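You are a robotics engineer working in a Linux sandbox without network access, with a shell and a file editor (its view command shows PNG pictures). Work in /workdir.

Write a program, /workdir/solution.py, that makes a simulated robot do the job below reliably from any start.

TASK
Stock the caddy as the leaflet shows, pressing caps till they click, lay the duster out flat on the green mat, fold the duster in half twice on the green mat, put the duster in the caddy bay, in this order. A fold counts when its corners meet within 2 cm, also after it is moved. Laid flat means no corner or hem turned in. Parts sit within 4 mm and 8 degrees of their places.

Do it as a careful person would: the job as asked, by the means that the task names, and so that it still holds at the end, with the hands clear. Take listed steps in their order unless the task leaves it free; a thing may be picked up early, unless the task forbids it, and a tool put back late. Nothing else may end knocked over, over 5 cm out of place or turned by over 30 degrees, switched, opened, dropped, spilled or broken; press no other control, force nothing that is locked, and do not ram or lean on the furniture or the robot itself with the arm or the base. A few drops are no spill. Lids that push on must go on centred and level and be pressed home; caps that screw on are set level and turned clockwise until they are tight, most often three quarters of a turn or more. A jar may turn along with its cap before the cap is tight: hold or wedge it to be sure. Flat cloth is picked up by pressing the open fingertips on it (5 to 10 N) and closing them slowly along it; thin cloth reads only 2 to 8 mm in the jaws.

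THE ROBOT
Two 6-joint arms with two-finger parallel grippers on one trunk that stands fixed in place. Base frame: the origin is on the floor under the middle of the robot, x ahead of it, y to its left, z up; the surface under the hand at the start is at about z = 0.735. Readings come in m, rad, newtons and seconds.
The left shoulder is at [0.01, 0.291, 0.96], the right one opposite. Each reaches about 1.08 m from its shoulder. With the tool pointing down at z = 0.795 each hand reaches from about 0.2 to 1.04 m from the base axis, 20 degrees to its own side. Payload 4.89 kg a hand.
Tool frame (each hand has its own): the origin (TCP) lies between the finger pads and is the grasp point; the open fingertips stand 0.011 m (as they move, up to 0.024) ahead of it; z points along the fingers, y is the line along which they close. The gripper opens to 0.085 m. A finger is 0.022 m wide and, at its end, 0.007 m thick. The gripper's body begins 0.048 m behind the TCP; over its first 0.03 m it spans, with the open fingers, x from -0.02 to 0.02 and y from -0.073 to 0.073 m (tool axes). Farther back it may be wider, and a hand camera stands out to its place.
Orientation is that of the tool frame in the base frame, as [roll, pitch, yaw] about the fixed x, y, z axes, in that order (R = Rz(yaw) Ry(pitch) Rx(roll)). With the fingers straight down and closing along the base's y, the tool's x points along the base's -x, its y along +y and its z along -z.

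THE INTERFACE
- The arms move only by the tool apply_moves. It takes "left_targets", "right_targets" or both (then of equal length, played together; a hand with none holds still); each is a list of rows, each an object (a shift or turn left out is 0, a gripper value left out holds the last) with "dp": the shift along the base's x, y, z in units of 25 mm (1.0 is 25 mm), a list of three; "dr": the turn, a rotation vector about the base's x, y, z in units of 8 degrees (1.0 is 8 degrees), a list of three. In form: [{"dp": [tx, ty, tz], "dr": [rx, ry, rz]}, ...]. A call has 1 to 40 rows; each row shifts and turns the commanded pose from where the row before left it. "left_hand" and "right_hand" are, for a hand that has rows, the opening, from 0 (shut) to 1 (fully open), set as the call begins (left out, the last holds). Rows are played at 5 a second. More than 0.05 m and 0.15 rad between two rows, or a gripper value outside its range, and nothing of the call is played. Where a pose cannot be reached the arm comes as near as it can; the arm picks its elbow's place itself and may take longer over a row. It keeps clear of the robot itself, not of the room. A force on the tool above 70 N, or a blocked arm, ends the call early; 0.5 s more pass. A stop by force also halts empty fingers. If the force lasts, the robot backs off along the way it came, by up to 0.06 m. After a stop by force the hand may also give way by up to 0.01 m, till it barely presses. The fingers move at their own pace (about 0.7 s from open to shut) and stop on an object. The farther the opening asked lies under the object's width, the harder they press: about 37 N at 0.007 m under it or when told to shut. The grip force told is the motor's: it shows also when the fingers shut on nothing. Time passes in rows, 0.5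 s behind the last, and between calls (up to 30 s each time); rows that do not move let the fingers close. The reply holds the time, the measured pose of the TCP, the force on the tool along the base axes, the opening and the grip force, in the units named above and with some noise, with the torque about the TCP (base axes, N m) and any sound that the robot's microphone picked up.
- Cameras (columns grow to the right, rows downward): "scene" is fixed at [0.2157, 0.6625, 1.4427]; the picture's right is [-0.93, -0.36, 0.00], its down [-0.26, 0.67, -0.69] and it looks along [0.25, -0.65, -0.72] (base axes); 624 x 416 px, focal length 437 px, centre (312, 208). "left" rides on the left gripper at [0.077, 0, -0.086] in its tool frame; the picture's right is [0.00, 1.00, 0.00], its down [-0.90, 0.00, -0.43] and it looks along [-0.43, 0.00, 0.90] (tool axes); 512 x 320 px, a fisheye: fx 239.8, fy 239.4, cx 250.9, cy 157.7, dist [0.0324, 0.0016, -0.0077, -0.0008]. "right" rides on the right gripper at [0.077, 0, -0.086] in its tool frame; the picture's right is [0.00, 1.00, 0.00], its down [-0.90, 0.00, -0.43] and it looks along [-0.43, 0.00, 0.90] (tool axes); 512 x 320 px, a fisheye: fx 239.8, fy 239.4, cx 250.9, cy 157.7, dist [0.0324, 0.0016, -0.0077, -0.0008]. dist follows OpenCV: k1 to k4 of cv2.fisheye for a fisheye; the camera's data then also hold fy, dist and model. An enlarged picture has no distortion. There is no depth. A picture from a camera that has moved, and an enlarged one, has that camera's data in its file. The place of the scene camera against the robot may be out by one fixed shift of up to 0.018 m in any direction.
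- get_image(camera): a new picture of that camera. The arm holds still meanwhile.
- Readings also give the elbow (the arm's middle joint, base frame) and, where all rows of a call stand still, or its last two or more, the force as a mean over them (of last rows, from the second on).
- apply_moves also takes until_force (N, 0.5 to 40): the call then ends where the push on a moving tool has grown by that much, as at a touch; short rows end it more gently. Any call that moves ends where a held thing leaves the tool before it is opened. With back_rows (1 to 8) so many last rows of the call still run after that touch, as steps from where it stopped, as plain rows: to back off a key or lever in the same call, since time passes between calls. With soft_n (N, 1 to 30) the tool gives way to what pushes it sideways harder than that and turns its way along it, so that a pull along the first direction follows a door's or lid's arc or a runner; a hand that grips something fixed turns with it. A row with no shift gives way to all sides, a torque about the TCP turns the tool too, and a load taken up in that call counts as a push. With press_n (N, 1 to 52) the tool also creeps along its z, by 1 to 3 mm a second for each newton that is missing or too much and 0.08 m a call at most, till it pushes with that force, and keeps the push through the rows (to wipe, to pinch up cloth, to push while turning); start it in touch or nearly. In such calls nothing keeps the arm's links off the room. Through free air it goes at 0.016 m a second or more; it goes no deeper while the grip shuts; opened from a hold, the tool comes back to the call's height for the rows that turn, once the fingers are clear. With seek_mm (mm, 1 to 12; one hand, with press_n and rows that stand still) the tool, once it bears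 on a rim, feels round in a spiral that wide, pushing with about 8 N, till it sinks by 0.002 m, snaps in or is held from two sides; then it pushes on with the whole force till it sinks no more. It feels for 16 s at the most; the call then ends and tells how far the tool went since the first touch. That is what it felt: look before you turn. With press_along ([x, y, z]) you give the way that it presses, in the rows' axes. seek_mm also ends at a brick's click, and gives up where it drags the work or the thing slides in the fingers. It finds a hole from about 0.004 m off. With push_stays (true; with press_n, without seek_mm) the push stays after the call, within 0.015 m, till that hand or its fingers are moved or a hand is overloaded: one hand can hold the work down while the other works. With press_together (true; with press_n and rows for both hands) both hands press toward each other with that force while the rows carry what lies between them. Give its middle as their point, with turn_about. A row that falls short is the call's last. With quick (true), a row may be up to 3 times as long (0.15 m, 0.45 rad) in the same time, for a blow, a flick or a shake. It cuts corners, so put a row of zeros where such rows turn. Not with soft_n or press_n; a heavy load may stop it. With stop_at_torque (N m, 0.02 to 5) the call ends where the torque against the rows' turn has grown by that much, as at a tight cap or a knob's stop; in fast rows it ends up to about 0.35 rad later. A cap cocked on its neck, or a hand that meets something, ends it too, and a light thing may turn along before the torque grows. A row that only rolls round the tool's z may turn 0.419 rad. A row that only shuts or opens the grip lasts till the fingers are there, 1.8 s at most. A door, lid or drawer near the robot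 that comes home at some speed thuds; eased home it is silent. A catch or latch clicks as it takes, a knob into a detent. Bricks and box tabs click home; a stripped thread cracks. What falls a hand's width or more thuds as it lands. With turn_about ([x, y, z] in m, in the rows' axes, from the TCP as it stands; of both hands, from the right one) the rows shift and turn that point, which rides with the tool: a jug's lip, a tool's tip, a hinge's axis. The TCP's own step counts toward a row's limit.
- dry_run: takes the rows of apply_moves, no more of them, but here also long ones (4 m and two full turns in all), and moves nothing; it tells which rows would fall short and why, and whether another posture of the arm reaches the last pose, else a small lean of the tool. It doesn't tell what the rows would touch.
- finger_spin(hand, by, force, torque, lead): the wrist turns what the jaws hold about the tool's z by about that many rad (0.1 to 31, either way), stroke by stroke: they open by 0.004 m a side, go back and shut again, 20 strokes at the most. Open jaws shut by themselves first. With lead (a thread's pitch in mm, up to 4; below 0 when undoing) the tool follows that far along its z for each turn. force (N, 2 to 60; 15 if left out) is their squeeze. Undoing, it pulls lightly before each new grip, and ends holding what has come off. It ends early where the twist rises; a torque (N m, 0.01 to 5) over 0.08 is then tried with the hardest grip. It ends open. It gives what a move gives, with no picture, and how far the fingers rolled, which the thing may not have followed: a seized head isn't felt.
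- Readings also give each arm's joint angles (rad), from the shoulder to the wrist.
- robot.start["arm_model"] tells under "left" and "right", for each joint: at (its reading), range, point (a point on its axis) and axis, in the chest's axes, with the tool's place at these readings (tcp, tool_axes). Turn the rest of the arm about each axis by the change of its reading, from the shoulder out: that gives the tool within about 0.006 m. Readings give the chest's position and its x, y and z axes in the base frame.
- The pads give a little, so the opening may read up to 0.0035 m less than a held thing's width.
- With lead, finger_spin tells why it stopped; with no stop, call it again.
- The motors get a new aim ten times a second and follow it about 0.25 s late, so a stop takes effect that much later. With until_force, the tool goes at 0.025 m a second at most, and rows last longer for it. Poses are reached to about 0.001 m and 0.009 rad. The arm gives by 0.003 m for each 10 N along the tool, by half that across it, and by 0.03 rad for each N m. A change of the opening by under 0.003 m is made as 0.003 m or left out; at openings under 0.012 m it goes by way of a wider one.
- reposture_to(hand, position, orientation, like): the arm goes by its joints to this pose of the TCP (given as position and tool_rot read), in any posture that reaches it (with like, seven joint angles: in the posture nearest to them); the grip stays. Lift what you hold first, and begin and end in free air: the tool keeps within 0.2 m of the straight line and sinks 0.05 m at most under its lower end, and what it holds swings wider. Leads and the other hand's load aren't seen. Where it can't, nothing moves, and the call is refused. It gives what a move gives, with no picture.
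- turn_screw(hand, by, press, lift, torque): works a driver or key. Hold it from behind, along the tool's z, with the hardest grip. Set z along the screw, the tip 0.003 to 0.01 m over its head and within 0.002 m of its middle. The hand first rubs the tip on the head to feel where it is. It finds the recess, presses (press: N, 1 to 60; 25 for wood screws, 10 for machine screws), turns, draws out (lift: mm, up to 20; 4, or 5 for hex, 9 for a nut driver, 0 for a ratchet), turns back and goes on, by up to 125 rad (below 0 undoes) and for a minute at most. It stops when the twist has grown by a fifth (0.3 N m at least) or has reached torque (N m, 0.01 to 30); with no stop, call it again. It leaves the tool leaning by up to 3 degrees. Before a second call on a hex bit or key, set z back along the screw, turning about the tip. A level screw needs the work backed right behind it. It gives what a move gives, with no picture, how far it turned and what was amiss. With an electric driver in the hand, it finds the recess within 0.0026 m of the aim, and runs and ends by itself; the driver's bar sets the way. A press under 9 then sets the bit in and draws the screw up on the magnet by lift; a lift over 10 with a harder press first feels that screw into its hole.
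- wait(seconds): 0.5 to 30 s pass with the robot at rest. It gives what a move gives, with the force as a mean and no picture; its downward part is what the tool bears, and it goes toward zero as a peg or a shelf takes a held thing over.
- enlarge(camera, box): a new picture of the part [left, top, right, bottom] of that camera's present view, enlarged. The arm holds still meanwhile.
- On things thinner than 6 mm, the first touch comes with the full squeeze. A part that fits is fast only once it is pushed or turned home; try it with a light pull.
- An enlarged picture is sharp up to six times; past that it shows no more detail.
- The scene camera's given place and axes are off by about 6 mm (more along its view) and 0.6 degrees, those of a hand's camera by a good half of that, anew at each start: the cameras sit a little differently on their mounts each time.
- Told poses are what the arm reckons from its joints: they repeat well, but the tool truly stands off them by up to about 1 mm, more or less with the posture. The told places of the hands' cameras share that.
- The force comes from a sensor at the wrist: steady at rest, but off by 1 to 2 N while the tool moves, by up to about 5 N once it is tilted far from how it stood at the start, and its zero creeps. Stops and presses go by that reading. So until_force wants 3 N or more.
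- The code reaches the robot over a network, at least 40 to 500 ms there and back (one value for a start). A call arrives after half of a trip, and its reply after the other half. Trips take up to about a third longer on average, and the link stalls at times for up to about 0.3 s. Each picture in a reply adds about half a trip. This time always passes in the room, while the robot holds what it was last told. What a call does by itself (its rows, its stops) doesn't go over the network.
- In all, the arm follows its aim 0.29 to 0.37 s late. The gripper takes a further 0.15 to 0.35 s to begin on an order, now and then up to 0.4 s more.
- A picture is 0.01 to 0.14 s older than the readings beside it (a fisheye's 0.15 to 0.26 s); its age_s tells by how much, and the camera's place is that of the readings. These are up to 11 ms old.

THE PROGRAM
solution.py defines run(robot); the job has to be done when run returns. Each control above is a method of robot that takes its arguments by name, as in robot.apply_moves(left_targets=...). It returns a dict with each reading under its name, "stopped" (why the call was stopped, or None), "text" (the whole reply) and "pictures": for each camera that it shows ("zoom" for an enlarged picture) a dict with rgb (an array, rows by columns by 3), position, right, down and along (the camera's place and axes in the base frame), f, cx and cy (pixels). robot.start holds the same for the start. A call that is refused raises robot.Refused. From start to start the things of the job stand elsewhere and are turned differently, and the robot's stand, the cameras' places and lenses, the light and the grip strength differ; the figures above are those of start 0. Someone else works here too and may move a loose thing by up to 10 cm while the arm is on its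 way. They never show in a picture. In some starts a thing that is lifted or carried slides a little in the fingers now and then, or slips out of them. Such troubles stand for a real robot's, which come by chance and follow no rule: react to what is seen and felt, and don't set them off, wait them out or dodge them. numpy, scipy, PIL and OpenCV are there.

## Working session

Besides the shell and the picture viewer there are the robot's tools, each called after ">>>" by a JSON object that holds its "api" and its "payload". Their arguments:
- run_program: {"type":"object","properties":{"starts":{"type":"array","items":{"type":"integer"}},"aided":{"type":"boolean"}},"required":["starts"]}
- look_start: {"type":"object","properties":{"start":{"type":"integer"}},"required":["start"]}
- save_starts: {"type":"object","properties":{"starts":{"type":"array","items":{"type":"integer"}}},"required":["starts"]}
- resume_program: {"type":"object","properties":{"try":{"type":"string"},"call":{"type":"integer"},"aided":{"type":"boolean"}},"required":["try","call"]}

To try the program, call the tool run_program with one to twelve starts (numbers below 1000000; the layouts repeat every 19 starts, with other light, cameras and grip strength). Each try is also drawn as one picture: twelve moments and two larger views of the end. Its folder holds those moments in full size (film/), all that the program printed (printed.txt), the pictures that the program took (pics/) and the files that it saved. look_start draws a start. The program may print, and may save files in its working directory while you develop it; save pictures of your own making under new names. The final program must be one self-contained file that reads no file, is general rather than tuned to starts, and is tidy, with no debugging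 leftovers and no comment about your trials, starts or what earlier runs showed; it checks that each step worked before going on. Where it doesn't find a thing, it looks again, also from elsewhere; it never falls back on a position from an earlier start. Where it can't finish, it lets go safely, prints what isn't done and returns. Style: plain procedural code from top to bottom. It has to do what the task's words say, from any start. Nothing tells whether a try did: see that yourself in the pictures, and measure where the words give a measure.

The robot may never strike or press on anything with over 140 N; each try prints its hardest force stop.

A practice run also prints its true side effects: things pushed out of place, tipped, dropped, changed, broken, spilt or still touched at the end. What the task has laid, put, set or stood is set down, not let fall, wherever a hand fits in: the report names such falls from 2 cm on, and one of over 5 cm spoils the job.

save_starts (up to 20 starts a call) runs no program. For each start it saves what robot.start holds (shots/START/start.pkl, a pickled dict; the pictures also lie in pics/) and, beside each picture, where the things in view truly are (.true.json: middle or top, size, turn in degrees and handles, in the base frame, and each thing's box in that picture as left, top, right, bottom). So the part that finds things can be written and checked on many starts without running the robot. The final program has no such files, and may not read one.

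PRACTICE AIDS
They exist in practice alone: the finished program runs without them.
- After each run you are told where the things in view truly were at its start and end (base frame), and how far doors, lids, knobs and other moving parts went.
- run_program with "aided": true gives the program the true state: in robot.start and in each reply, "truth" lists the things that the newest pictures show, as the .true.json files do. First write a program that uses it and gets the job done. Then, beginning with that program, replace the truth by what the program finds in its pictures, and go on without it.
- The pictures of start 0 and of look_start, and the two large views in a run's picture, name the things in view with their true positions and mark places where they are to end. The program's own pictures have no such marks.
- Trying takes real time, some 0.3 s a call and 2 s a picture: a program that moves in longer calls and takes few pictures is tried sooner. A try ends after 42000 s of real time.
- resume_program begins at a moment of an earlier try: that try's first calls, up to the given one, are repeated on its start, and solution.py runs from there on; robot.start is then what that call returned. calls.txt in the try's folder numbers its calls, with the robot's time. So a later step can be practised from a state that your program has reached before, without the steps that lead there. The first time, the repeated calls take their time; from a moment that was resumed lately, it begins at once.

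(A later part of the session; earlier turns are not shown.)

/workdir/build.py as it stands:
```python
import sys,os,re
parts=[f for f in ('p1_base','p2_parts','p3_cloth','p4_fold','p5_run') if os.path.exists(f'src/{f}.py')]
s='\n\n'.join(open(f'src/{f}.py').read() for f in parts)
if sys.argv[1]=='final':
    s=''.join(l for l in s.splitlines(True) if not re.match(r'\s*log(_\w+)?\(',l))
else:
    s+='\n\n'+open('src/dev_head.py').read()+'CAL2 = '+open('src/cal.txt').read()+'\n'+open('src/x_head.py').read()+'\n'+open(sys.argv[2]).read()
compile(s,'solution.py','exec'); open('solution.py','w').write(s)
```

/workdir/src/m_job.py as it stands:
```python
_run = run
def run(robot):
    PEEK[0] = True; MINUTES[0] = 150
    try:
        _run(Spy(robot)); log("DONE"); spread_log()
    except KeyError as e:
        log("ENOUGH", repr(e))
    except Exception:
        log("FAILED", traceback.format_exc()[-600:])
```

```bash
cd /workdir && cat src/p2_parts.py
```

```text
# ---------------------------------------------------------------- shapes of the rigid things

def turned(*pieces):
    """A round thing as convex pieces, each given by its paint and its (height, radius) steps in mm."""
    circle = np.array([heading(k * np.pi / 12) for k in range(24)])
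    return [(name, np.vstack([r * circle + z * UP for z, r in steps]) / 1000) for name, *steps in pieces]


def block(xs, ys, zs):
    return np.array([[x, y, z] for x in xs for y in ys for z in zs]) / 1000


# lead: how far it slides into its place. grip and waist: where to hold it standing and lying.
# spare: how much higher it can be held to keep the duster out of the grip.
PARTS = {
    "bottle": dict(socket=0, lead=0.014, grip=0.058, spare=0.017, waist=0.040, width=0.034, shape=turned(
        (None, (0, 17), (22, 17)), ("teal", (22, 17), (60, 17)), (None, (60, 17), (68, 17), (72.5, 13)),
        ("black", (72.5, 6.5), (82, 6.3), (88, 5)))),
    "bottle cap": dict(socket=0, lead=0.016, onto="bottle", seat=0.0725, grip=0.028, waist=0.0125, width=0.027, shape=turned(
        ("teal", (0, 13.3), (21.5, 13.3), (25, 11.5)))),
    "tube": dict(socket=1, lead=0.014, grip=0.055, waist=0.033, width=0.028, shape=turned(
        (None, (0, 14), (23, 14)), ("red", (23, 14), (50, 14)), (None, (50, 14), (57, 14)),
        (None, (57, 11.5), (64, 11.5), (70, 9)))),
    "tube cap": dict(socket=1, lead=0.013, onto="tube", seat=0.057, grip=0.027, waist=0.010, width=0.031, shape=turned(
        ("red", (0, 15.4), (18.5, 15.4), (20, 14.5)))),
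    "brush": dict(socket=2, lead=0.014, grip=0.071, waist=0.024, width=0.021, shape=turned(
        ("brown", (0, 11), (39, 11)), ("brown", (39, 11), (42, 14), (45, 14)), (None, (45, 10.3), (56.5, 10.3)),
        ("black", (56.5, 10.2), (70, 10.2), (79, 9.3)))),
    "brush cap": dict(socket=2, lead=0.035, onto="brush", seat=0.045, grip=0.036, waist=0.020, width=0.028, shape=turned(
        ("green", (0, 14), (37.5, 14), (40, 12.5)))),
    "blower": dict(socket=3, lead=0.014, grip=0.061, waist=0.046, width=0.042, shape=turned(
        ("orange", (0, 13.3), (18, 13.3)),
        ("orange", (18, 13.3), (27, 18.5), (37, 21), (46, 21.5), (56, 19.8), (66, 15), (72.5, 4.5)),
        ("black", (72.5, 4.3), (104, 2)))),
}

# The caddy's own axes start under the middle of the bay, with x toward the sockets.
SOCKETS = np.array([[125.7, 74.0, 6.0], [125.7, 26.0, 6.0], [125.7, -18.2, 6.0], [125.7, -68.3, 6.0]]) / 1000
CADDY = [("blue", block((-101, 101), (-101, 101), (0, 24.8))), ("blue", block((101, 150), (-101, 101), (0, 5))),
         *[("blue", turned((None, (0, radius), (14, radius)))[0][1] + socket)
           for socket, radius in zip(SOCKETS, (21, 18, 15, 17.5))]]

# Ways in which a fit may shift and turn a thing.
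SHIFT_X, SHIFT_Y, SHIFT_Z, TURN_X, TURN_Y, TURN_Z = np.eye(6)


# ---------------------------------------------------------------- fitting shapes to pictures

def thing(shape, place, axes):
    return {"shape": shape, "place": np.array(place, float), "axes": axes}


def nudged(item, change):
    return thing(item["shape"], item["place"] + change[:3], Rotation.from_rotvec(change[3:]).as_matrix() @ item["axes"])


def point_of(item, own):
    return item["place"] + own @ item["axes"].T


def paints_of(item):
    return sorted({name for name, _ in item["shape"] if name})


def mask_of(view, name):
    """Where the picture shows that paint; the lettering on the labels is filled in."""
    if name not in view:
        view[name] = paint(view["colour"], name)
        if name in ("teal", "red"):
            across = 1 + 2 * round(0.0012 * len(view[name]) / view["size"])
            brush = cv2.getStructuringElement(cv2.MORPH_ELLIPSE, (across, across))
            view[name] = cv2.morphologyEx(view[name].astype(np.uint8), cv2.MORPH_CLOSE, brush) > 0
    return view[name]


def beyond(view, item, name, pixels):
    """How far, in mm, each pixel lies outside what the thing would show of that paint."""
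    eye = (view["origin"] - item["place"]) @ item["axes"][:, 2]
    outside = np.full(len(pixels), 1e3)
    for own_name, points in sorted(item["shape"], key=lambda piece: -abs(piece[1][:, 2].mean() - eye)):
        sides = ConvexHull(project(view, point_of(item, points))).equations
        off = (pixels @ sides[:, :2].T + sides[:, 2]).max(1)
        outside = np.minimum(outside, off) if own_name == name else np.maximum(outside, -off)
    depth = (point_of(item, item["shape"][-1][1].mean(0) / 2) - view["origin"]) @ view["axes"][:, 2]
    return outside * 1000 * depth / view["f"]


def borders(view, item, within):
    """For each of the thing's paints, the pixels on that paint's border close to where it is expected."""
    found = []
    for name in paints_of(item):
        mask = mask_of(view, name)
        border = ndimage.binary_dilation(mask) & ~ndimage.binary_erosion(mask, border_value=1)
        pixels = np.argwhere(border)[:, ::-1].astype(float)
        pixels = pixels[np.abs(beyond(view, item, name, pixels)) < within]
        found.append((name, pixels[::1 + len(pixels) // 300]))
    return found


def fit(views, item, freedoms, reach=8.0):
    """Move the thing, in the ways that it is free to, until its outlines lie on those in the pictures."""
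    ways = np.array(freedoms) * [1e-3, 1e-3, 1e-3, 0.02, 0.02, 0.02]
    for within in (reach, reach / 2.5, reach / 6):
        seen = [(view, *border) for view in views for border in borders(view, item, within)]

        def misses(amounts):
            moved = nudged(item, amounts @ ways)
            return np.concatenate([0.05 * amounts, *(beyond(view, moved, name, pixels) for view, name, pixels in seen)])

        best = least_squares(misses, np.zeros(len(ways)), loss="cauchy", f_scale=within / 4, max_nfev=12)
        item = nudged(item, best.x @ ways)
    return item


def pixels_round(view, item):
    corners = project(view, point_of(item, np.vstack([points for _, points in item["shape"]])))
    low, high = corners.min(0), corners.max(0)
    return np.stack(np.meshgrid(*np.linspace(1.2 * low - 0.2 * high, 1.2 * high - 0.2 * low, 48).T), -1).reshape(-1, 2)


def likeness(views, item):
    """From 0 to 1, how well the pictures show the thing at that place."""
    common = either = 0
    for view in views:
        pixels = pixels_round(view, item)
        for name in paints_of(item):
            painted = sample(mask_of(view, name).astype(np.uint8), pixels[None])[0] > 0
            off = beyond(view, item, name, pixels)
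            common += (painted & (off < 0)).sum()
            either += ((off < 0) | (painted & (off < 5))).sum()
    return common / max(either, 1)


def floor_at(point):
    """The height of the table, or of the bay's floor if the point is over it."""
    caddy = bot["caddy"]
    own = (point - caddy["place"]) @ caddy["axes"]
    return caddy["place"][2] + 0.006 if np.abs(own[:2]).max() < 0.096 else TABLE


def lying_axes(way):
    return np.array([-UP, heading(way + np.pi / 2), heading(way)]).T


def lies(item):
    return abs(item["axes"][2, 2]) < 0.7


def middle_of(item):
    return point_of(item, item["shape"][-1][1][:, 2].max() / 2 * UP)


def refit(views, item, reach=8.0):
    """The part fitted anew where it rests, with its likeness."""
    item = fit(views, item, [SHIFT_X, SHIFT_Y, TURN_Z] if lies(item) else [SHIFT_X, SHIFT_Y], reach)
    return dict(item, likeness=likeness(views, item))


def centred_on(view, item, name, pixel):
    """The thing slid along the table until what it shows of that paint is centred on the pixel."""
    pixels = pixels_round(view, item)
    shown = pixels[beyond(view, item, name, pixels) < 0.5]
    if len(shown) == 0:
        return item
    z = middle_of(item)[2]
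    return dict(item, place=item["place"] + on_level(view, pixel, z) - on_level(view, shown.mean(0), z))


def sightings(views, name):
    """Every patch of the part's paint in the first view, taken as that part standing and as that part lying."""
    view, shape = views[0], PARTS[name]["shape"]
    main = next(paint_name for paint_name, _ in shape if paint_name)
    height, radius = shape[-1][1][:, 2].max(), max(points[:, 0].max() for _, points in shape)
    labels, count = ndimage.label(ndimage.binary_closing(mask_of(view, main), iterations=3))
    found = []
    for k in range(1, count + 1):
        pixels = np.argwhere(labels == k)[:, ::-1]
        spot = on_level(view, pixels.mean(0), TABLE + height / 2)
        if not 0.6e-4 < len(pixels) * (length(spot - view["origin"]) / view["f"]) ** 2 < 35e-4:
            continue
        foot = at_height(spot, floor_at(spot))
        guesses = [thing(shape, foot + radius * UP - height / 2 * heading(way), lying_axes(way))
                   for way in np.arange(12) * np.pi / 6]
        upright, *fallen = [centred_on(view, item, main, pixels.mean(0)) for item in [thing(shape, foot, np.eye(3)), *guesses]]
        found += [refit(views, upright), refit(views, max(fallen, key=lambda item: likeness(views, item)))]
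    return found


# ---------------------------------------------------------------- finding the caddy and the parts

def locate_caddy(hand):
    """Look for the caddy from high up; its lettering tells which end is the bay."""
    for x, y in ((0.48, -0.05), (0.50, -0.25), (0.50, 0.15), (0.65, -0.10)):
        spot = np.array([x, y, TABLE])
        colour, places = plan_view(look_from(hand, spot, 0.55, 0.0, 0.15, field=1.5), spot, 0.33, TABLE + 0.015, 0.003)
        blue = largest(ndimage.binary_opening(paint(colour, "blue"), iterations=2))
        if blue.sum() < 1000:
            continue
        spot = places[blue].mean(0)
        view = look_from(hand, spot, 0.48, easy_yaw(hand, spot), 0.1)
        colour, places = plan_view(view, spot, 0.22, TABLE + 0.02, 0.002)
        blue = largest(ndimage.binary_opening(paint(colour, "blue"), iterations=2))
        if blue.sum() < 5000:
            continue
        centre, sides, angle = cv2.minAreaRect((places[blue][:, :2] * 1000).astype(np.float32))
        way = np.radians(angle) + (np.pi / 2 if sides[1] > sides[0] else 0.0)
        ends = [thing(CADDY, at_height(np.array(centre) / 1000, TABLE + 0.001) - 0.0245 * heading(w), spin(w))
                for w in (way, way + np.pi)]
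        letters = np.array([[[u, v, 0.006] for u in np.arange(-0.01, 0.01, 0.001) for v in np.arange(-0.03, 0.03, 0.001)]])
        caddy = min(ends, key=lambda end: sample(mask_of(view, "blue").astype(np.uint8),
                                                 project(view, point_of(end, letters))).sum())
        caddy = fit([view], caddy, [SHIFT_X, SHIFT_Y, TURN_Z], 16.0)
        log("caddy", caddy["place"].round(4), likeness([view], caddy))
        if likeness([view], caddy) > 0.75:
            bot["caddy"] = caddy
            return view
    raise RuntimeError("the caddy is not to be seen")


def calibrate(hand):
    """From several looks at the caddy, find where it stands, the camera's colour cast and how the camera sits on the hand."""
    views = [locate_caddy(hand)]
    blue = np.median(views[0]["colour"][mask_of(views[0], "blue")], axis=0)
    bot["balance"][hand] = bot["balance"][hand] * (np.array([0.737, 1.0, 1.328]) * blue[1] / blue).astype(np.float32)
    caddy = bot["caddy"]
    for swing, aside in ((-1.4, 0.06), (-0.4, -0.07), (0.4, 0.07), (1.4, -0.06)):
        yaw = easy_yaw(hand, caddy["place"]) + swing
        spot = point_of(caddy, np.array([0.025, 0.0, 0.0])) + aside * heading(yaw + np.pi / 2) - 0.03 * heading(yaw)
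        views.append(look_from(hand, spot, 0.30, yaw, 0.25, field=1.5))
    spread = np.array([0.003] * 3 + [0.006] * 3 + [0.02, 0.02, 0.0, 0.008, 0.008, 0.2])
    change = np.zeros(12)
    for within in (14.0, 5.0, 2.0):
        seen = [borders(corrected(view, change[:6]), nudged(caddy, change[6:]), within)[0][1] for view in views]

        def misses(amounts):
            moved = nudged(caddy, (amounts * spread)[6:])
            return np.concatenate([0.3 * amounts, *(beyond(corrected(view, (amounts * spread)[:6]), moved, "blue", pixels)
                                                    for view, pixels in zip(views, seen))])

        best = least_squares(misses, change / np.maximum(spread, 1e-9), loss="cauchy", f_scale=within / 4, max_nfev=15)
        change = best.x * spread
    log("calibrated", hand, (change * 1000).round(1), np.median(np.abs(best.fun)).round(2))
    bot["mount"][hand], bot["caddy"] = change[:6], nudged(caddy, change[6:])


def track_caddy():
    """Look at the caddy and fit it anew; None if the picture's blue does not keep to its outline."""
    view = look("right", point_of(bot["caddy"], np.array([0.025, 0.0, 0.0])), 0.35)
    caddy = fit([view], bot["caddy"], [SHIFT_X, SHIFT_Y, TURN_Z], 10.0)
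    pixels = np.argwhere(largest(mask_of(view, "blue")))[::17, ::-1].astype(float)
    if len(pixels) < 200:
        return None
    off = beyond(view, caddy, "blue", pixels)
    log("track", ((caddy["place"] - bot["caddy"]["place"]) * 1000).round(1), (length(point_of(caddy, SOCKETS) - point_of(bot["caddy"], SOCKETS)).max() * 1000).round(1), (off > 2).mean().round(3), (np.abs(off) < 4).mean().round(3))
    return caddy if (off > 2).mean() < 0.015 and (np.abs(off) < 4).mean() > 0.01 else None


def caddy_stayed():
    """Look whether the caddy still stands where it did; if not, find it anew."""
    caddy = track_caddy()
    if caddy and length(point_of(caddy, SOCKETS) - point_of(bot["caddy"], SOCKETS)).max() < 0.007:
        return True
    calibrate("right")
    return False


def socket_point(name, height=0.0):
    return point_of(bot["caddy"], SOCKETS[PARTS[name]["socket"]] + height * UP)


def inspect(name, spot):
    """Look at a spot from aslant and from above; the part if it is there, and the view from above."""
    yaw = easy_yaw("right", spot)
    rivals = [other for other in PARTS if PARTS[other]["socket"] == PARTS[name]["socket"] and other not in bot["stocked"]]

    def at_spot(views):
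        return [(item["likeness"] - 0.02 * lies(item), other, item) for other in rivals for item in sightings(views, other)
                if length((middle_of(item) - spot)[:2]) < 0.035]

    for toward in (yaw, yaw + 1.6, yaw - 1.6):
        views = [look_from("right", spot, 0.30, yaw, 0.5, toward, 0.5), look_from("right", spot, 0.33, yaw)]
        found = at_spot(views)
        log("inspect", name, [(other, lies(item), round(merit, 2)) for merit, other, item in found])
        if any(merit > 0.7 for merit, _, _ in found) or all(merit < 0.8 for merit, _, _ in at_spot(views[1:])):
            break
    if all(merit < 0.6 for merit, _, _ in found):
        propped = [(other, fit(views, item, np.eye(6))) for _, other, item in found]
        found += [(likeness(views, item) - 0.15, other, item) for other, item in propped]
        log("propped", [(other, item["axes"][2, 2].round(2), item["place"][2].round(3), round(merit, 2)) for merit, other, item in found[len(propped):]])
    merit, other, item = max(found, key=lambda entry: entry[0], default=(0.0, None, None))
< truncated lines 291-383 >
...ant * np.sign(heading(easy + turn) @ outward)) for turn in turns
                if lies(item) or not slant or abs(heading(easy + turn) @ outward) > 0.7]
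        ways.sort(key=lambda way: crowding(plan, grip_on(name, item, *way), opening) + 0.05 * abs(way[0] - easy))
        for way in ways[:6]:
            if reachable(*({"right": shifted(grip_on(name, item, *way), rise * UP)} for rise in (0.14, 0.07, 0.0))):
                return way
    raise RuntimeError(f"the {name} is out of reach")


def grasp(name, item, plan):
    """Close the right hand on the part from above and lift it; returns how it sits in the tool's axes."""
    part = PARTS[name]
    opening, higher = min(OPEN, part["width"] + 0.026), 0.0
    yaw, lean = way_to_grip(name, item, plan, opening)
    log("cloth", cloth_between(plan, grip_on(name, item, yaw, lean), opening).round(1))
    if cloth_between(plan, grip_on(name, item, yaw, lean), opening) > 1 and not lies(item):
        opening, higher = part["width"] + 0.009, part.get("spare", 0.0)
    move({"right": raised(grip_on(name, item, yaw, lean), 0.90)}, jaws={"right": opening})
    stay(["right"], 1)
    item = refit([look("right", middle_of(item), 0.13)], item)
    log("hover", name, round(item["likeness"], 2), "yaw", round(yaw, 1), lean, "crowd", round(crowding(plan, grip_on(name, item, yaw, lean), opening), 2))
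    log_error(name, item)
    if item["likeness"] < 0.5:
        return None
    if lies(item):
        yaw += wrap(bearing(item["axes"][:, 2]) - yaw, np.pi)
    goal = shifted(grip_on(name, item, yaw, lean), higher * UP)
    move({"right": raised(goal, goal[2] + (0.9 - goal[2]) * 0.7)}, step=0.02)
    there = not feel({"right": goal}, 5) and refit([look("right", middle_of(item), 0.12)], item)
    log("down", there and (round(there["likeness"], 2), ((there["place"] - item["place"]) * 1000).round(1)))
    if there and there["likeness"] > 0.45 and length(there["place"] - item["place"]) < 0.004:
        set_jaws({"right": part["width"] - 0.008})
        log("gripped", gap("right"), bot["now"]["right_grip_force"])
        if holds_part() and gap("right") < part["width"] + 0.004:
            start = here("right")
            axes = tool_axes(start)
            own = thing(item["shape"], (item["place"] - start[:3]) @ axes * [1, 0, 1], axes.T @ item["axes"])
            kept = move({"right": shifted(start, 0.02 * UP)}, {"right": shifted(start, 0.135 * UP)}, step=0.03)
            return own if kept else None
    set_jaws({"right": opening})
    move({"right": raised(here("right"), CLEAR)})
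    return None


def holds_part():
    return bot["now"]["right_grip_force"] > 4 and gap("right") > 0.012


def in_hand(own, where=None):
    where = here("right") if where is None else where
    axes = tool_axes(where)
    return thing(own["shape"], where[:3] + axes @ own["place"], axes @ own["axes"])


def check_hold(name, own):
    """Look whether the held part has slid or swung between the pads; how it sits now, or None if that is unclear."""
    held, start = in_hand(own), here("right")
    axes = tool_axes(start)
    view = look("right", middle_of(held), 0.12)
    swing = [*np.cross(axes[:, 1], held["place"] - start[:3]) * 20, *axes[:, 1]]
    best, merit = held, likeness([view], held) + 0.04
    for freedoms, doubt in (([-SHIFT_Z], 0.0), ([-SHIFT_Z, swing], 0.08)):
        fitted = fit([view], held, freedoms, 10.0)
        log("hold", round(likeness([view], held), 2), round(likeness([view], fitted), 2), ((middle_of(fitted) - middle_of(held)) @ axes * 1000).round(1), np.degrees(Rotation.from_matrix(fitted["axes"] @ held["axes"].T).as_rotvec() @ axes[:, 1]).round(1), gap("right"))
        if likeness([view], fitted) - doubt > merit:
            best, merit = fitted, likeness([view], fitted)
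    log_held(name, held)
    if merit < 0.52:
        return None
    return thing(own["shape"], (best["place"] - start[:3]) @ axes, axes.T @ best["axes"])


def pose_to_set(own, point, yaw):
    """The pose at which the held part stands upright with its foot at the point."""
    axis = own["axes"][:, 2]
    where = pose([0.0, 0.0, 0.0], yaw, np.arctan2(-axis[0], -axis[2]))
    where[:3] = point - in_hand(own, where)["place"]
    return where


def release(width):
    set_jaws({"right": width + 0.016})
    start = here("right")
    move({"right": shifted(start, 0.05 * UP)}, {"right": raised(start, CLEAR)}, step=0.03)


def clear_spots():
    """Free places, each with a yaw, for turning a part over; the freest first."""
    spots = []
    for centre in np.array([[0.50, -0.25, TABLE], [0.48, 0.12, TABLE]]):
        plan = clutter(look_from("right", centre, 0.58, 0.0, field=1.2), centre)
        for x in np.arange(-0.12, 0.16, 0.03):
            for y in np.arange(-0.15, 0.16, 0.03):
                for yaw in np.arange(-1.5, 2.0, 0.5):
                    spot = centre + [x, y, 0.025]
                    crowd = sum(crowding(plan, pose(spot, yaw, lean), width)
                                for lean, width in ((-0.8, 0.0), (0.0, OPEN), (0.8, 0.04)))
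                    spots.append((crowd + 0.1 * length(spot - centre), spot, yaw))
        spots.sort(key=lambda entry: entry[0])
        log("spots", [(round(c, 2), p.round(2), y) for c, p, y in spots[:2]])
        if spots[0][0] < 0.05:
            break
    return [(spot, yaw) for _, spot, yaw in spots[:40]]


def set_aside(name, own, spots, turn_over):
    """Set the held part down in a free place; to turn it over, grip it again aslant and give it a quarter turn."""
    part = PARTS[name]
    sense = -1 if own["axes"][0, 2] > 0.7 else 1

    def leaning(spot, yaw, lean):
        where = pose([0.0, 0.0, 0.0], yaw, sense * lean * np.pi / 4)
        where[:3] = spot - 0.015 * tool_axes(where)[:, 2]
        return {"right": where}

    for spot, yaw in spots:
        if reachable(leaning(spot + 0.15 * UP, yaw, 0), leaning(spot, yaw, -1), leaning(spot + 0.05 * UP, yaw, 1)):
            break
    else:
        raise RuntimeError(f"there is no room to set the {name} down")
    if not move({"right": pose(at_height(spot, 0.90), yaw)}, {"right": pose(spot + 0.075 * UP, yaw)}):
        return spot
    feel({"right": pose(at_height(spot, TABLE + 0.02), yaw)}, 4)
    spot = at_height(spot, TABLE + max(0.018, part["width"] / 2 + 0.003))
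    log("laid", spot.round(4), force("right"), sense)
    set_jaws({"right": part["width"] + 0.008})
    if turn_over and not play(route([leaning(spot, yaw, -k / 4) for k in range(1, 5)], turn=0.1), until_force=10):
        set_jaws({"right": part["width"] - 0.008})
        log("regrip", gap("right"))
        aloft = at_height(spot, TABLE + part["waist"] + 0.025)
        if move(*(leaning(aloft, yaw, k / 2) for k in range(-2, 3)), turn=0.1):
            for _ in range(2):
                if here("right")[2] > aloft[2]:
                    feel(leaning(at_height(spot, TABLE + 0.008), yaw, 1), 4)
        log("stood", here("right")[2].round(4), force("right"))
    set_jaws({"right": part["width"] + 0.02})
    move({"right": shifted(here("right"), 0.06 * UP - 0.04 * tool_axes(here("right"))[:, 2])},
         {"right": pose(at_height(spot, CLEAR), yaw)}, step=0.03)
    return spot


def open_end_first(item):
    """The lying cap with its axis pointing away from the end that shows the dark bore."""
    middle, easy = middle_of(item), easy_yaw("right", item["place"])
    flipped = thing(item["shape"], 2 * middle - item["place"], spin(np.pi) @ item["axes"])
    best = (0.0, item)
    for facing, other in ((item, flipped), (flipped, item)):
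        toward = bearing(facing["axes"][:, 2])
        if best[0] > 0.8 or not reachable({"right": viewpoint(middle, 0.3, easy, 0.6, toward)}):
            continue
        view = look_from("right", middle, 0.3, easy, 0.6, toward, 0.35)
        facing = refit([view], facing)
        disc = np.array([[[x, y, 0.0] for x in (-0.004, -0.002, 0.0, 0.002) for y in (-0.003, 0.0, 0.003)]])
        end, side = [np.median(sample(view["colour"], project(view, points)).max(-1))
                     for points in (point_of(facing, disc), middle + 0.013 * UP + disc)]
        log("end", round(facing["likeness"], 2), round(end / side, 2))
        best = max(best, (facing["likeness"], facing if end < 0.52 * side else other), key=lambda entry: entry[0])
    return best[1]


def head_first(view, item):
    """The lying bottle or tube with its axis pointing from its white foot to its darker head."""
    span = 2 * item["shape"][1][1][:, 2].mean()
    flipped = thing(item["shape"], point_of(item, span * UP), item["axes"] * [1, -1, -1])
    patch = block([0], range(-4, 5), np.arange(-9, -2) + 1000 * span)[None]
    log("head", [np.percentile(sample(view["colour"], project(view, point_of(way, patch))), 15).round() for way in (item, flipped)])
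    return min(item, flipped, key=lambda way: np.percentile(sample(view["colour"], project(view, point_of(way, patch))), 15))


def pick_up(name, guess):
    """Get the part into the right hand, upright; returns how it sits there."""
    for _ in range(8):
        item, view = find(name, guess)
        if lies(item) and name in ("bottle", "tube"):
            item = head_first(view, item)
        guess = middle_of(item)
        plan = clutter(view, guess, item)
        if lies(item) and "onto" in PARTS[name]:
            item = open_end_first(item)
        spots = clear_spots() if lies(item) else None
        own = grasp(name, item, plan)
        if own and spots:
            guess = set_aside(name, own, spots, True)
        elif own:
            return own
    raise RuntimeError(f"the {name} can't be picked up")


def row_yaw():
    """A yaw at which the fingers close across the row of sockets."""
    easy = easy_yaw("right", bot["caddy"]["place"])
    return easy + wrap(bearing(bot["caddy"]["axes"][:, 1]) - easy, np.pi)


def hover_over_socket(name, own):
    """Carry the part over its socket, following the caddy if that has been moved; False if the part is lost on the way."""
    for last in (False, False, True):
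        start = here("right")
        over = pose_to_set(own, at_height(socket_point(name), 0.875), row_yaw())
        if not move({"right": shifted(start, UP * max(0.0, over[2] - start[2]))}, {"right": over}, ease=0.3):
            return False
        stay(["right"], 1)
        if last or caddy_stayed():
            return holds_part()


def put_in(name, own):
    """Set the held part into its socket, or the held cap onto its part; False if it is lost or won't go in."""
    part = PARTS[name]
    seat = part.get("seat", 0.0)
    for aside in ((0.0, 0.0), (0.003, 0.0), (-0.003, 0.0), (0.0, 0.003), (0.0, -0.003)):
        own = hover_over_socket(name, own) and check_hold(name, own)
        if not own:
            return False
        log_caddy(name)
        goal = pose_to_set(own, socket_point(name, seat) + spin(row_yaw()) @ [*aside, 0.0], row_yaw())
        if not move({"right": shifted(goal, (part["lead"] + 0.012) * UP)}, step=0.03):
            return False
        feel({"right": shifted(goal, -0.004 * UP)}, 4)
        log("touch", ((here("right") - goal)[:3] * 1000).round(1), force("right"))
        for _ in range(5):
            before = here("right")[2]
            if before - goal[2] < 0.002 or not holds_part():
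                break
            stay(["right"], 4, press_n=10, soft_n=1, press_along=[0.0, 0.0, -1.0])
            log("ease", ((here("right") - goal)[:3] * 1000).round(1), force("right"))
            if before - here("right")[2] < 0.0003:
                break
        if not holds_part():
            return False
        if here("right")[2] - goal[2] < 0.45 * part["lead"]:
            release(part["width"])
            return True
    return False


def press_cap(name):
    """Push on the cap's top with the shut fingertips, harder each time, until it clicks."""
    top = pose(socket_point(name, PARTS[name]["seat"] + PARTS[name]["shape"][-1][1][:, 2].max() + 0.024), row_yaw())
    move({"right": shifted(top, 0.05 * UP)}, {"right": shifted(top, 0.014 * UP)}, jaws={"right": 0.006}, step=0.03)
    clicks = bot["clicks"]
    feel({"right": shifted(top, -0.006 * UP)}, 4)
    for newtons in (25, 35, 45, 52, 52):
        stay(["right"], 5, press_n=newtons)
        log("press", newtons, ((here("right") - top)[:3] * 1000).round(1), force("right"))
        if bot["clicks"] > clicks or here("right")[2] < top[2] - 0.005:
            break
    move({"right": shifted(here("right"), 0.05 * UP)}, step=0.03)


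def in_place(name):
    """Look across the row of sockets: does the part stand in its place?"""
    part = PARTS[name]
    easy = easy_yaw("right", bot["caddy"]["place"])
    across = easy + wrap(bearing(bot["caddy"]["axes"][:, 0]) - easy, np.pi)
    go_and_face("right", socket_point(name, 0.04), 0.30, across, 0.5)
    if not caddy_stayed():
        go_and_face("right", socket_point(name, 0.04), 0.30, across, 0.5)
    expected = thing(part["shape"], socket_point(name, part.get("seat", 0.0)), bot["caddy"]["axes"])
    view = look("right", middle_of(expected), 0.14)
    seen = refit([view], expected)
    log("in place?", name, round(seen["likeness"], 2), ((seen["place"] - expected["place"]) * 1000).round(1))
    return seen["likeness"] > 0.5 and length(seen["place"] - expected["place"]) < 0.004


def straighten(name):
    """Grip what stands in the part's socket and ease it up and down, in case it is wedged aslant."""
    body = PARTS[PARTS[name].get("onto", name)]
    grip = pose(socket_point(name, body["grip"] + 0.004), row_yaw())
    move({"right": raised(grip, CLEAR)}, {"right": shifted(grip, 0.07 * UP)}, jaws={"right": body["width"] + 0.035})
    if not feel({"right": grip}, 5):
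        set_jaws({"right": body["width"] - 0.004})
        move({"right": shifted(grip, 0.005 * UP)}, {"right": shifted(grip, 0.001 * UP)}, step=0.002)
    release(body["width"] + 0.01)


def settled(name):
    """Does the part stand in its place, if need be after being straightened?"""
    if in_place(name):
        return True
    straighten(name)
    return in_place(name)


def place_part(name):
    guess = None
    for _ in range(8):
        own = pick_up(name, guess)
        if put_in(name, own) and settled(name):
            return
        guess = None
        if holds_part():
            guess = set_aside(name, own, clear_spots(), "onto" in PARTS[name])
            calibrate("right")
    raise RuntimeError(f"the {name} won't go into its place")


def stock_caddy():
    for name, part in PARTS.items():
        clicks = bot["clicks"]
        place_part(name)
        for _ in range(4 if "onto" in part else 0):
            press_cap(name)
            log("CLICKS", bot["clicks"] - clicks)
            if bot["clicks"] > clicks:
                break
            if not settled(name):
                place_part(name)
        if "onto" in part and bot["clicks"] == clicks:
            print(f"not done: the {name} did not click")
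        bot["stocked"].append(name)
        log_placed(name)
```

```bash
cd /workdir && cp src/p3_cloth.py old/p3_091.py && cp src/p4_fold.py old/p4_091.py && python3 build.py dev src/m_job.py && python3 s5.py && python3 f3.py 091 | head -30
```

```text
34
091_start114 ( -1, -1, 0) (  1,  1, 7) ( 12,-12, 2) (  5,  0,11) xy 17 3D 17 adj 17 17 strip [ 5 -1  6 -1] [10 18  3  2]
091_start114 (  0,  0, 0) (  0,  0, 6) (  7,-12, 3) (  2, -5, 5) xy 14 3D 14 adj 13 14 strip [ 5 -1  6 -1] [10 18  3  2]
091_start116 (  1, -2, 0) ( -1,  2, 2) (  6, -3, 9) ( -8,  3,12) xy 16 3D 16 adj 16 16 strip [-7  2 -4  2] [2 4 5 3]
091_start116 (  1, -1, 0) ( -1,  1, 1) (  5, -5,11) ( -9,  0,14) xy 14 3D 17 adj 14 17 strip [-7  2 -4  2] [2 4 5 3]
091_start117 ( -6,-11, 1) (  6, 11, 0) (  8, 20,20) ( -8, 29,13) xy 41 3D 42 adj 41 42 strip [-5  0 -2 11] [ 0 22  7  5]
091_start117 (  2,  2, 0) ( -2, -2, 2) (  5, -2, 9) (-13,  2, 6) xy 18 3D 18 adj 18 18 strip [-8 11 -3 -6] [ 4  4 22  0]
091_start117 (  1,  2, 0) ( -1, -2, 2) ( -1,-10,14) (-19, -6,10) xy 22 3D 24 adj 22 24 strip [-8 11 -3 -6] [ 4  4 22  0]
091_start117 ( -2,  0, 0) (  2,  0, 4) ( -1,  2, 3) ( -8, 10, 4) xy 14 3D 14 adj 12 13 strip [11 -5  3  2] [ 0 10 16  6]
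091_start117 (  0,  0, 0) (  0,  0, 6) ( -6,  0, 4) ( -7,  6,11) xy 10 3D 14 adj 9 14 strip [11 -5  3  2] [ 0 10 16  6]
091_start118 (  2,  0, 0) ( -2,  0, 2) ( 12, -3, 8) ( -4,  4, 8) xy 17 3D 17 adj 17 17 strip [-4 -1 -7 -3] [ 0  2 10  8]
091_start118 (  1,  0, 0) ( -1,  0, 2) (  9, -4,12) ( -7,  2,11) xy 18 3D 18 adj 18 18 strip [-4 -1 -7 -3] [ 0  2 10  8]
091_start119 (  1,  0, 0) ( -1,  0, 2) (  6, -2, 5) ( -9,  2,10) xy 15 3D 16 adj 15 16 strip [-4  2 -4 -2] [0 2 3 1]
091_start119 (  0,  1, 0) (  0, -1, 2) (  4, -4, 5) ( -8, -2,10) xy 12 3D 13 adj 12 13 strip [-4  2 -4 -2] [0 2 3 1]
091_start123 (  2,  1, 0) ( -2, -1, 6) (  4, -1,11) ( -7,  7, 7) xy 14 3D 14 adj 14 14 strip [-3  1 -5 -4] [0 7 1 0]
091_start123 (  0, -1, 0) (  0,  1, 2) ( 12,-11,10) (  4,  1,12) xy 17 3D 19 adj 17 19 strip [ 9 -2  6  1] [4 5 2 0]
091_start123 ( -1,  0, 0) (  1,  0, 1) (  8,-15,13) (  0, -5,11) xy 17 3D 21 adj 16 20 strip [ 9 -2  6  1] [4 5 2 0]
091_start124 (  1,  0, 0) ( -1,  0, 4) (  2,  0,13) (-12, 10, 9) xy 18 3D 19 adj 18 19 strip [-5  0 -4 -2] [0 4 2 0]
091_start124 (  4,  3, 0) ( -4, -3, 3) ( -3, -7,12) (-22,  5, 8) xy 26 3D 27 adj 26 27 strip [-5  0 -4 -2] [0 4 2 0]
091_start127 (  5,  7, 0) ( -5, -7, 1) ( 19,  3, 2) (  9,  9, 0) xy 26 3D 26 adj 26 26 strip [  0   3 -10 -18] [ 3 12 14 12]
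091_start127 (  6,  8, 0) ( -6, -8, 2) ( 13,  1, 6) (  4,  6, 5) xy 21 3D 22 adj 21 22 strip [  0   3 -10 -18] [ 3 12 14 12]
091_start130 (  0, -1, 0) (  0,  1, 1) (  7,  0, 6) ( -5,  6, 3) xy 14 3D 15 adj 14 15 strip [-3  1  5  3] [ 0  9 12 10]
091_start130 (  0,  0, 0) (  0,  0, 2) (  2,  2, 4) ( -8,  6, 3) xy 11 3D 11 adj 11 11 strip [-3  1  5  3] [ 0  9 12 10]
091_start131 ( -1, -1, 0) (  1,  1,12) (  1,  0,13) ( -2,  4,19) xy 5 3D 19 adj 5 19 strip [ 3 -2  4  0] [ 0 16  2  0]
091_start131 ( -1,  0, 0) (  1,  0,11) (  1,  0,13) ( -5,  2,15) xy 6 3D 15 adj 6 15 strip [ 3 -2  4  0] [ 0 16  2  0]
091_start132 (  8,  8, 0) ( -8, -8, 4) ( 12,  5, 6) (  0, 15, 7) xy 24 3D 24 adj 23 23 strip [ -2   3 -17 -15] [ 0 11  7  5]
091_start132 (  0, -1, 1) (  0,  1, 3) (  4, -4, 0) (  2,  2, 4) xy 7 3D 8 adj 7 8 strip [4 0 2 0] [ 5  7 10  8]
091_start132 (  0,  0, 0) (  0,  0, 2) (  4, -4, 0) (  1, -1, 3) xy 7 3D 7 adj 7 7 strip [4 0 2 0] [ 5  7 10  8]
0 ['-2: 16.9/39.1', '0: 16.8/41.0', '2: 16.9/43.0', '4: 17.3/45.0', '6: 17.9/47.0']
-3 ['-2: 17.0/39.3', '0: 16.9/41.3', '2: 17.1/43.3', '4: 17.6/45.3', '6: 18.4/47.3']
-6 ['-2: 17.9/39.8', '0: 17.8/41.8', '2: 18.1/43.7', '4: 18.8/45.7', '6: 19.6/47.7']
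```

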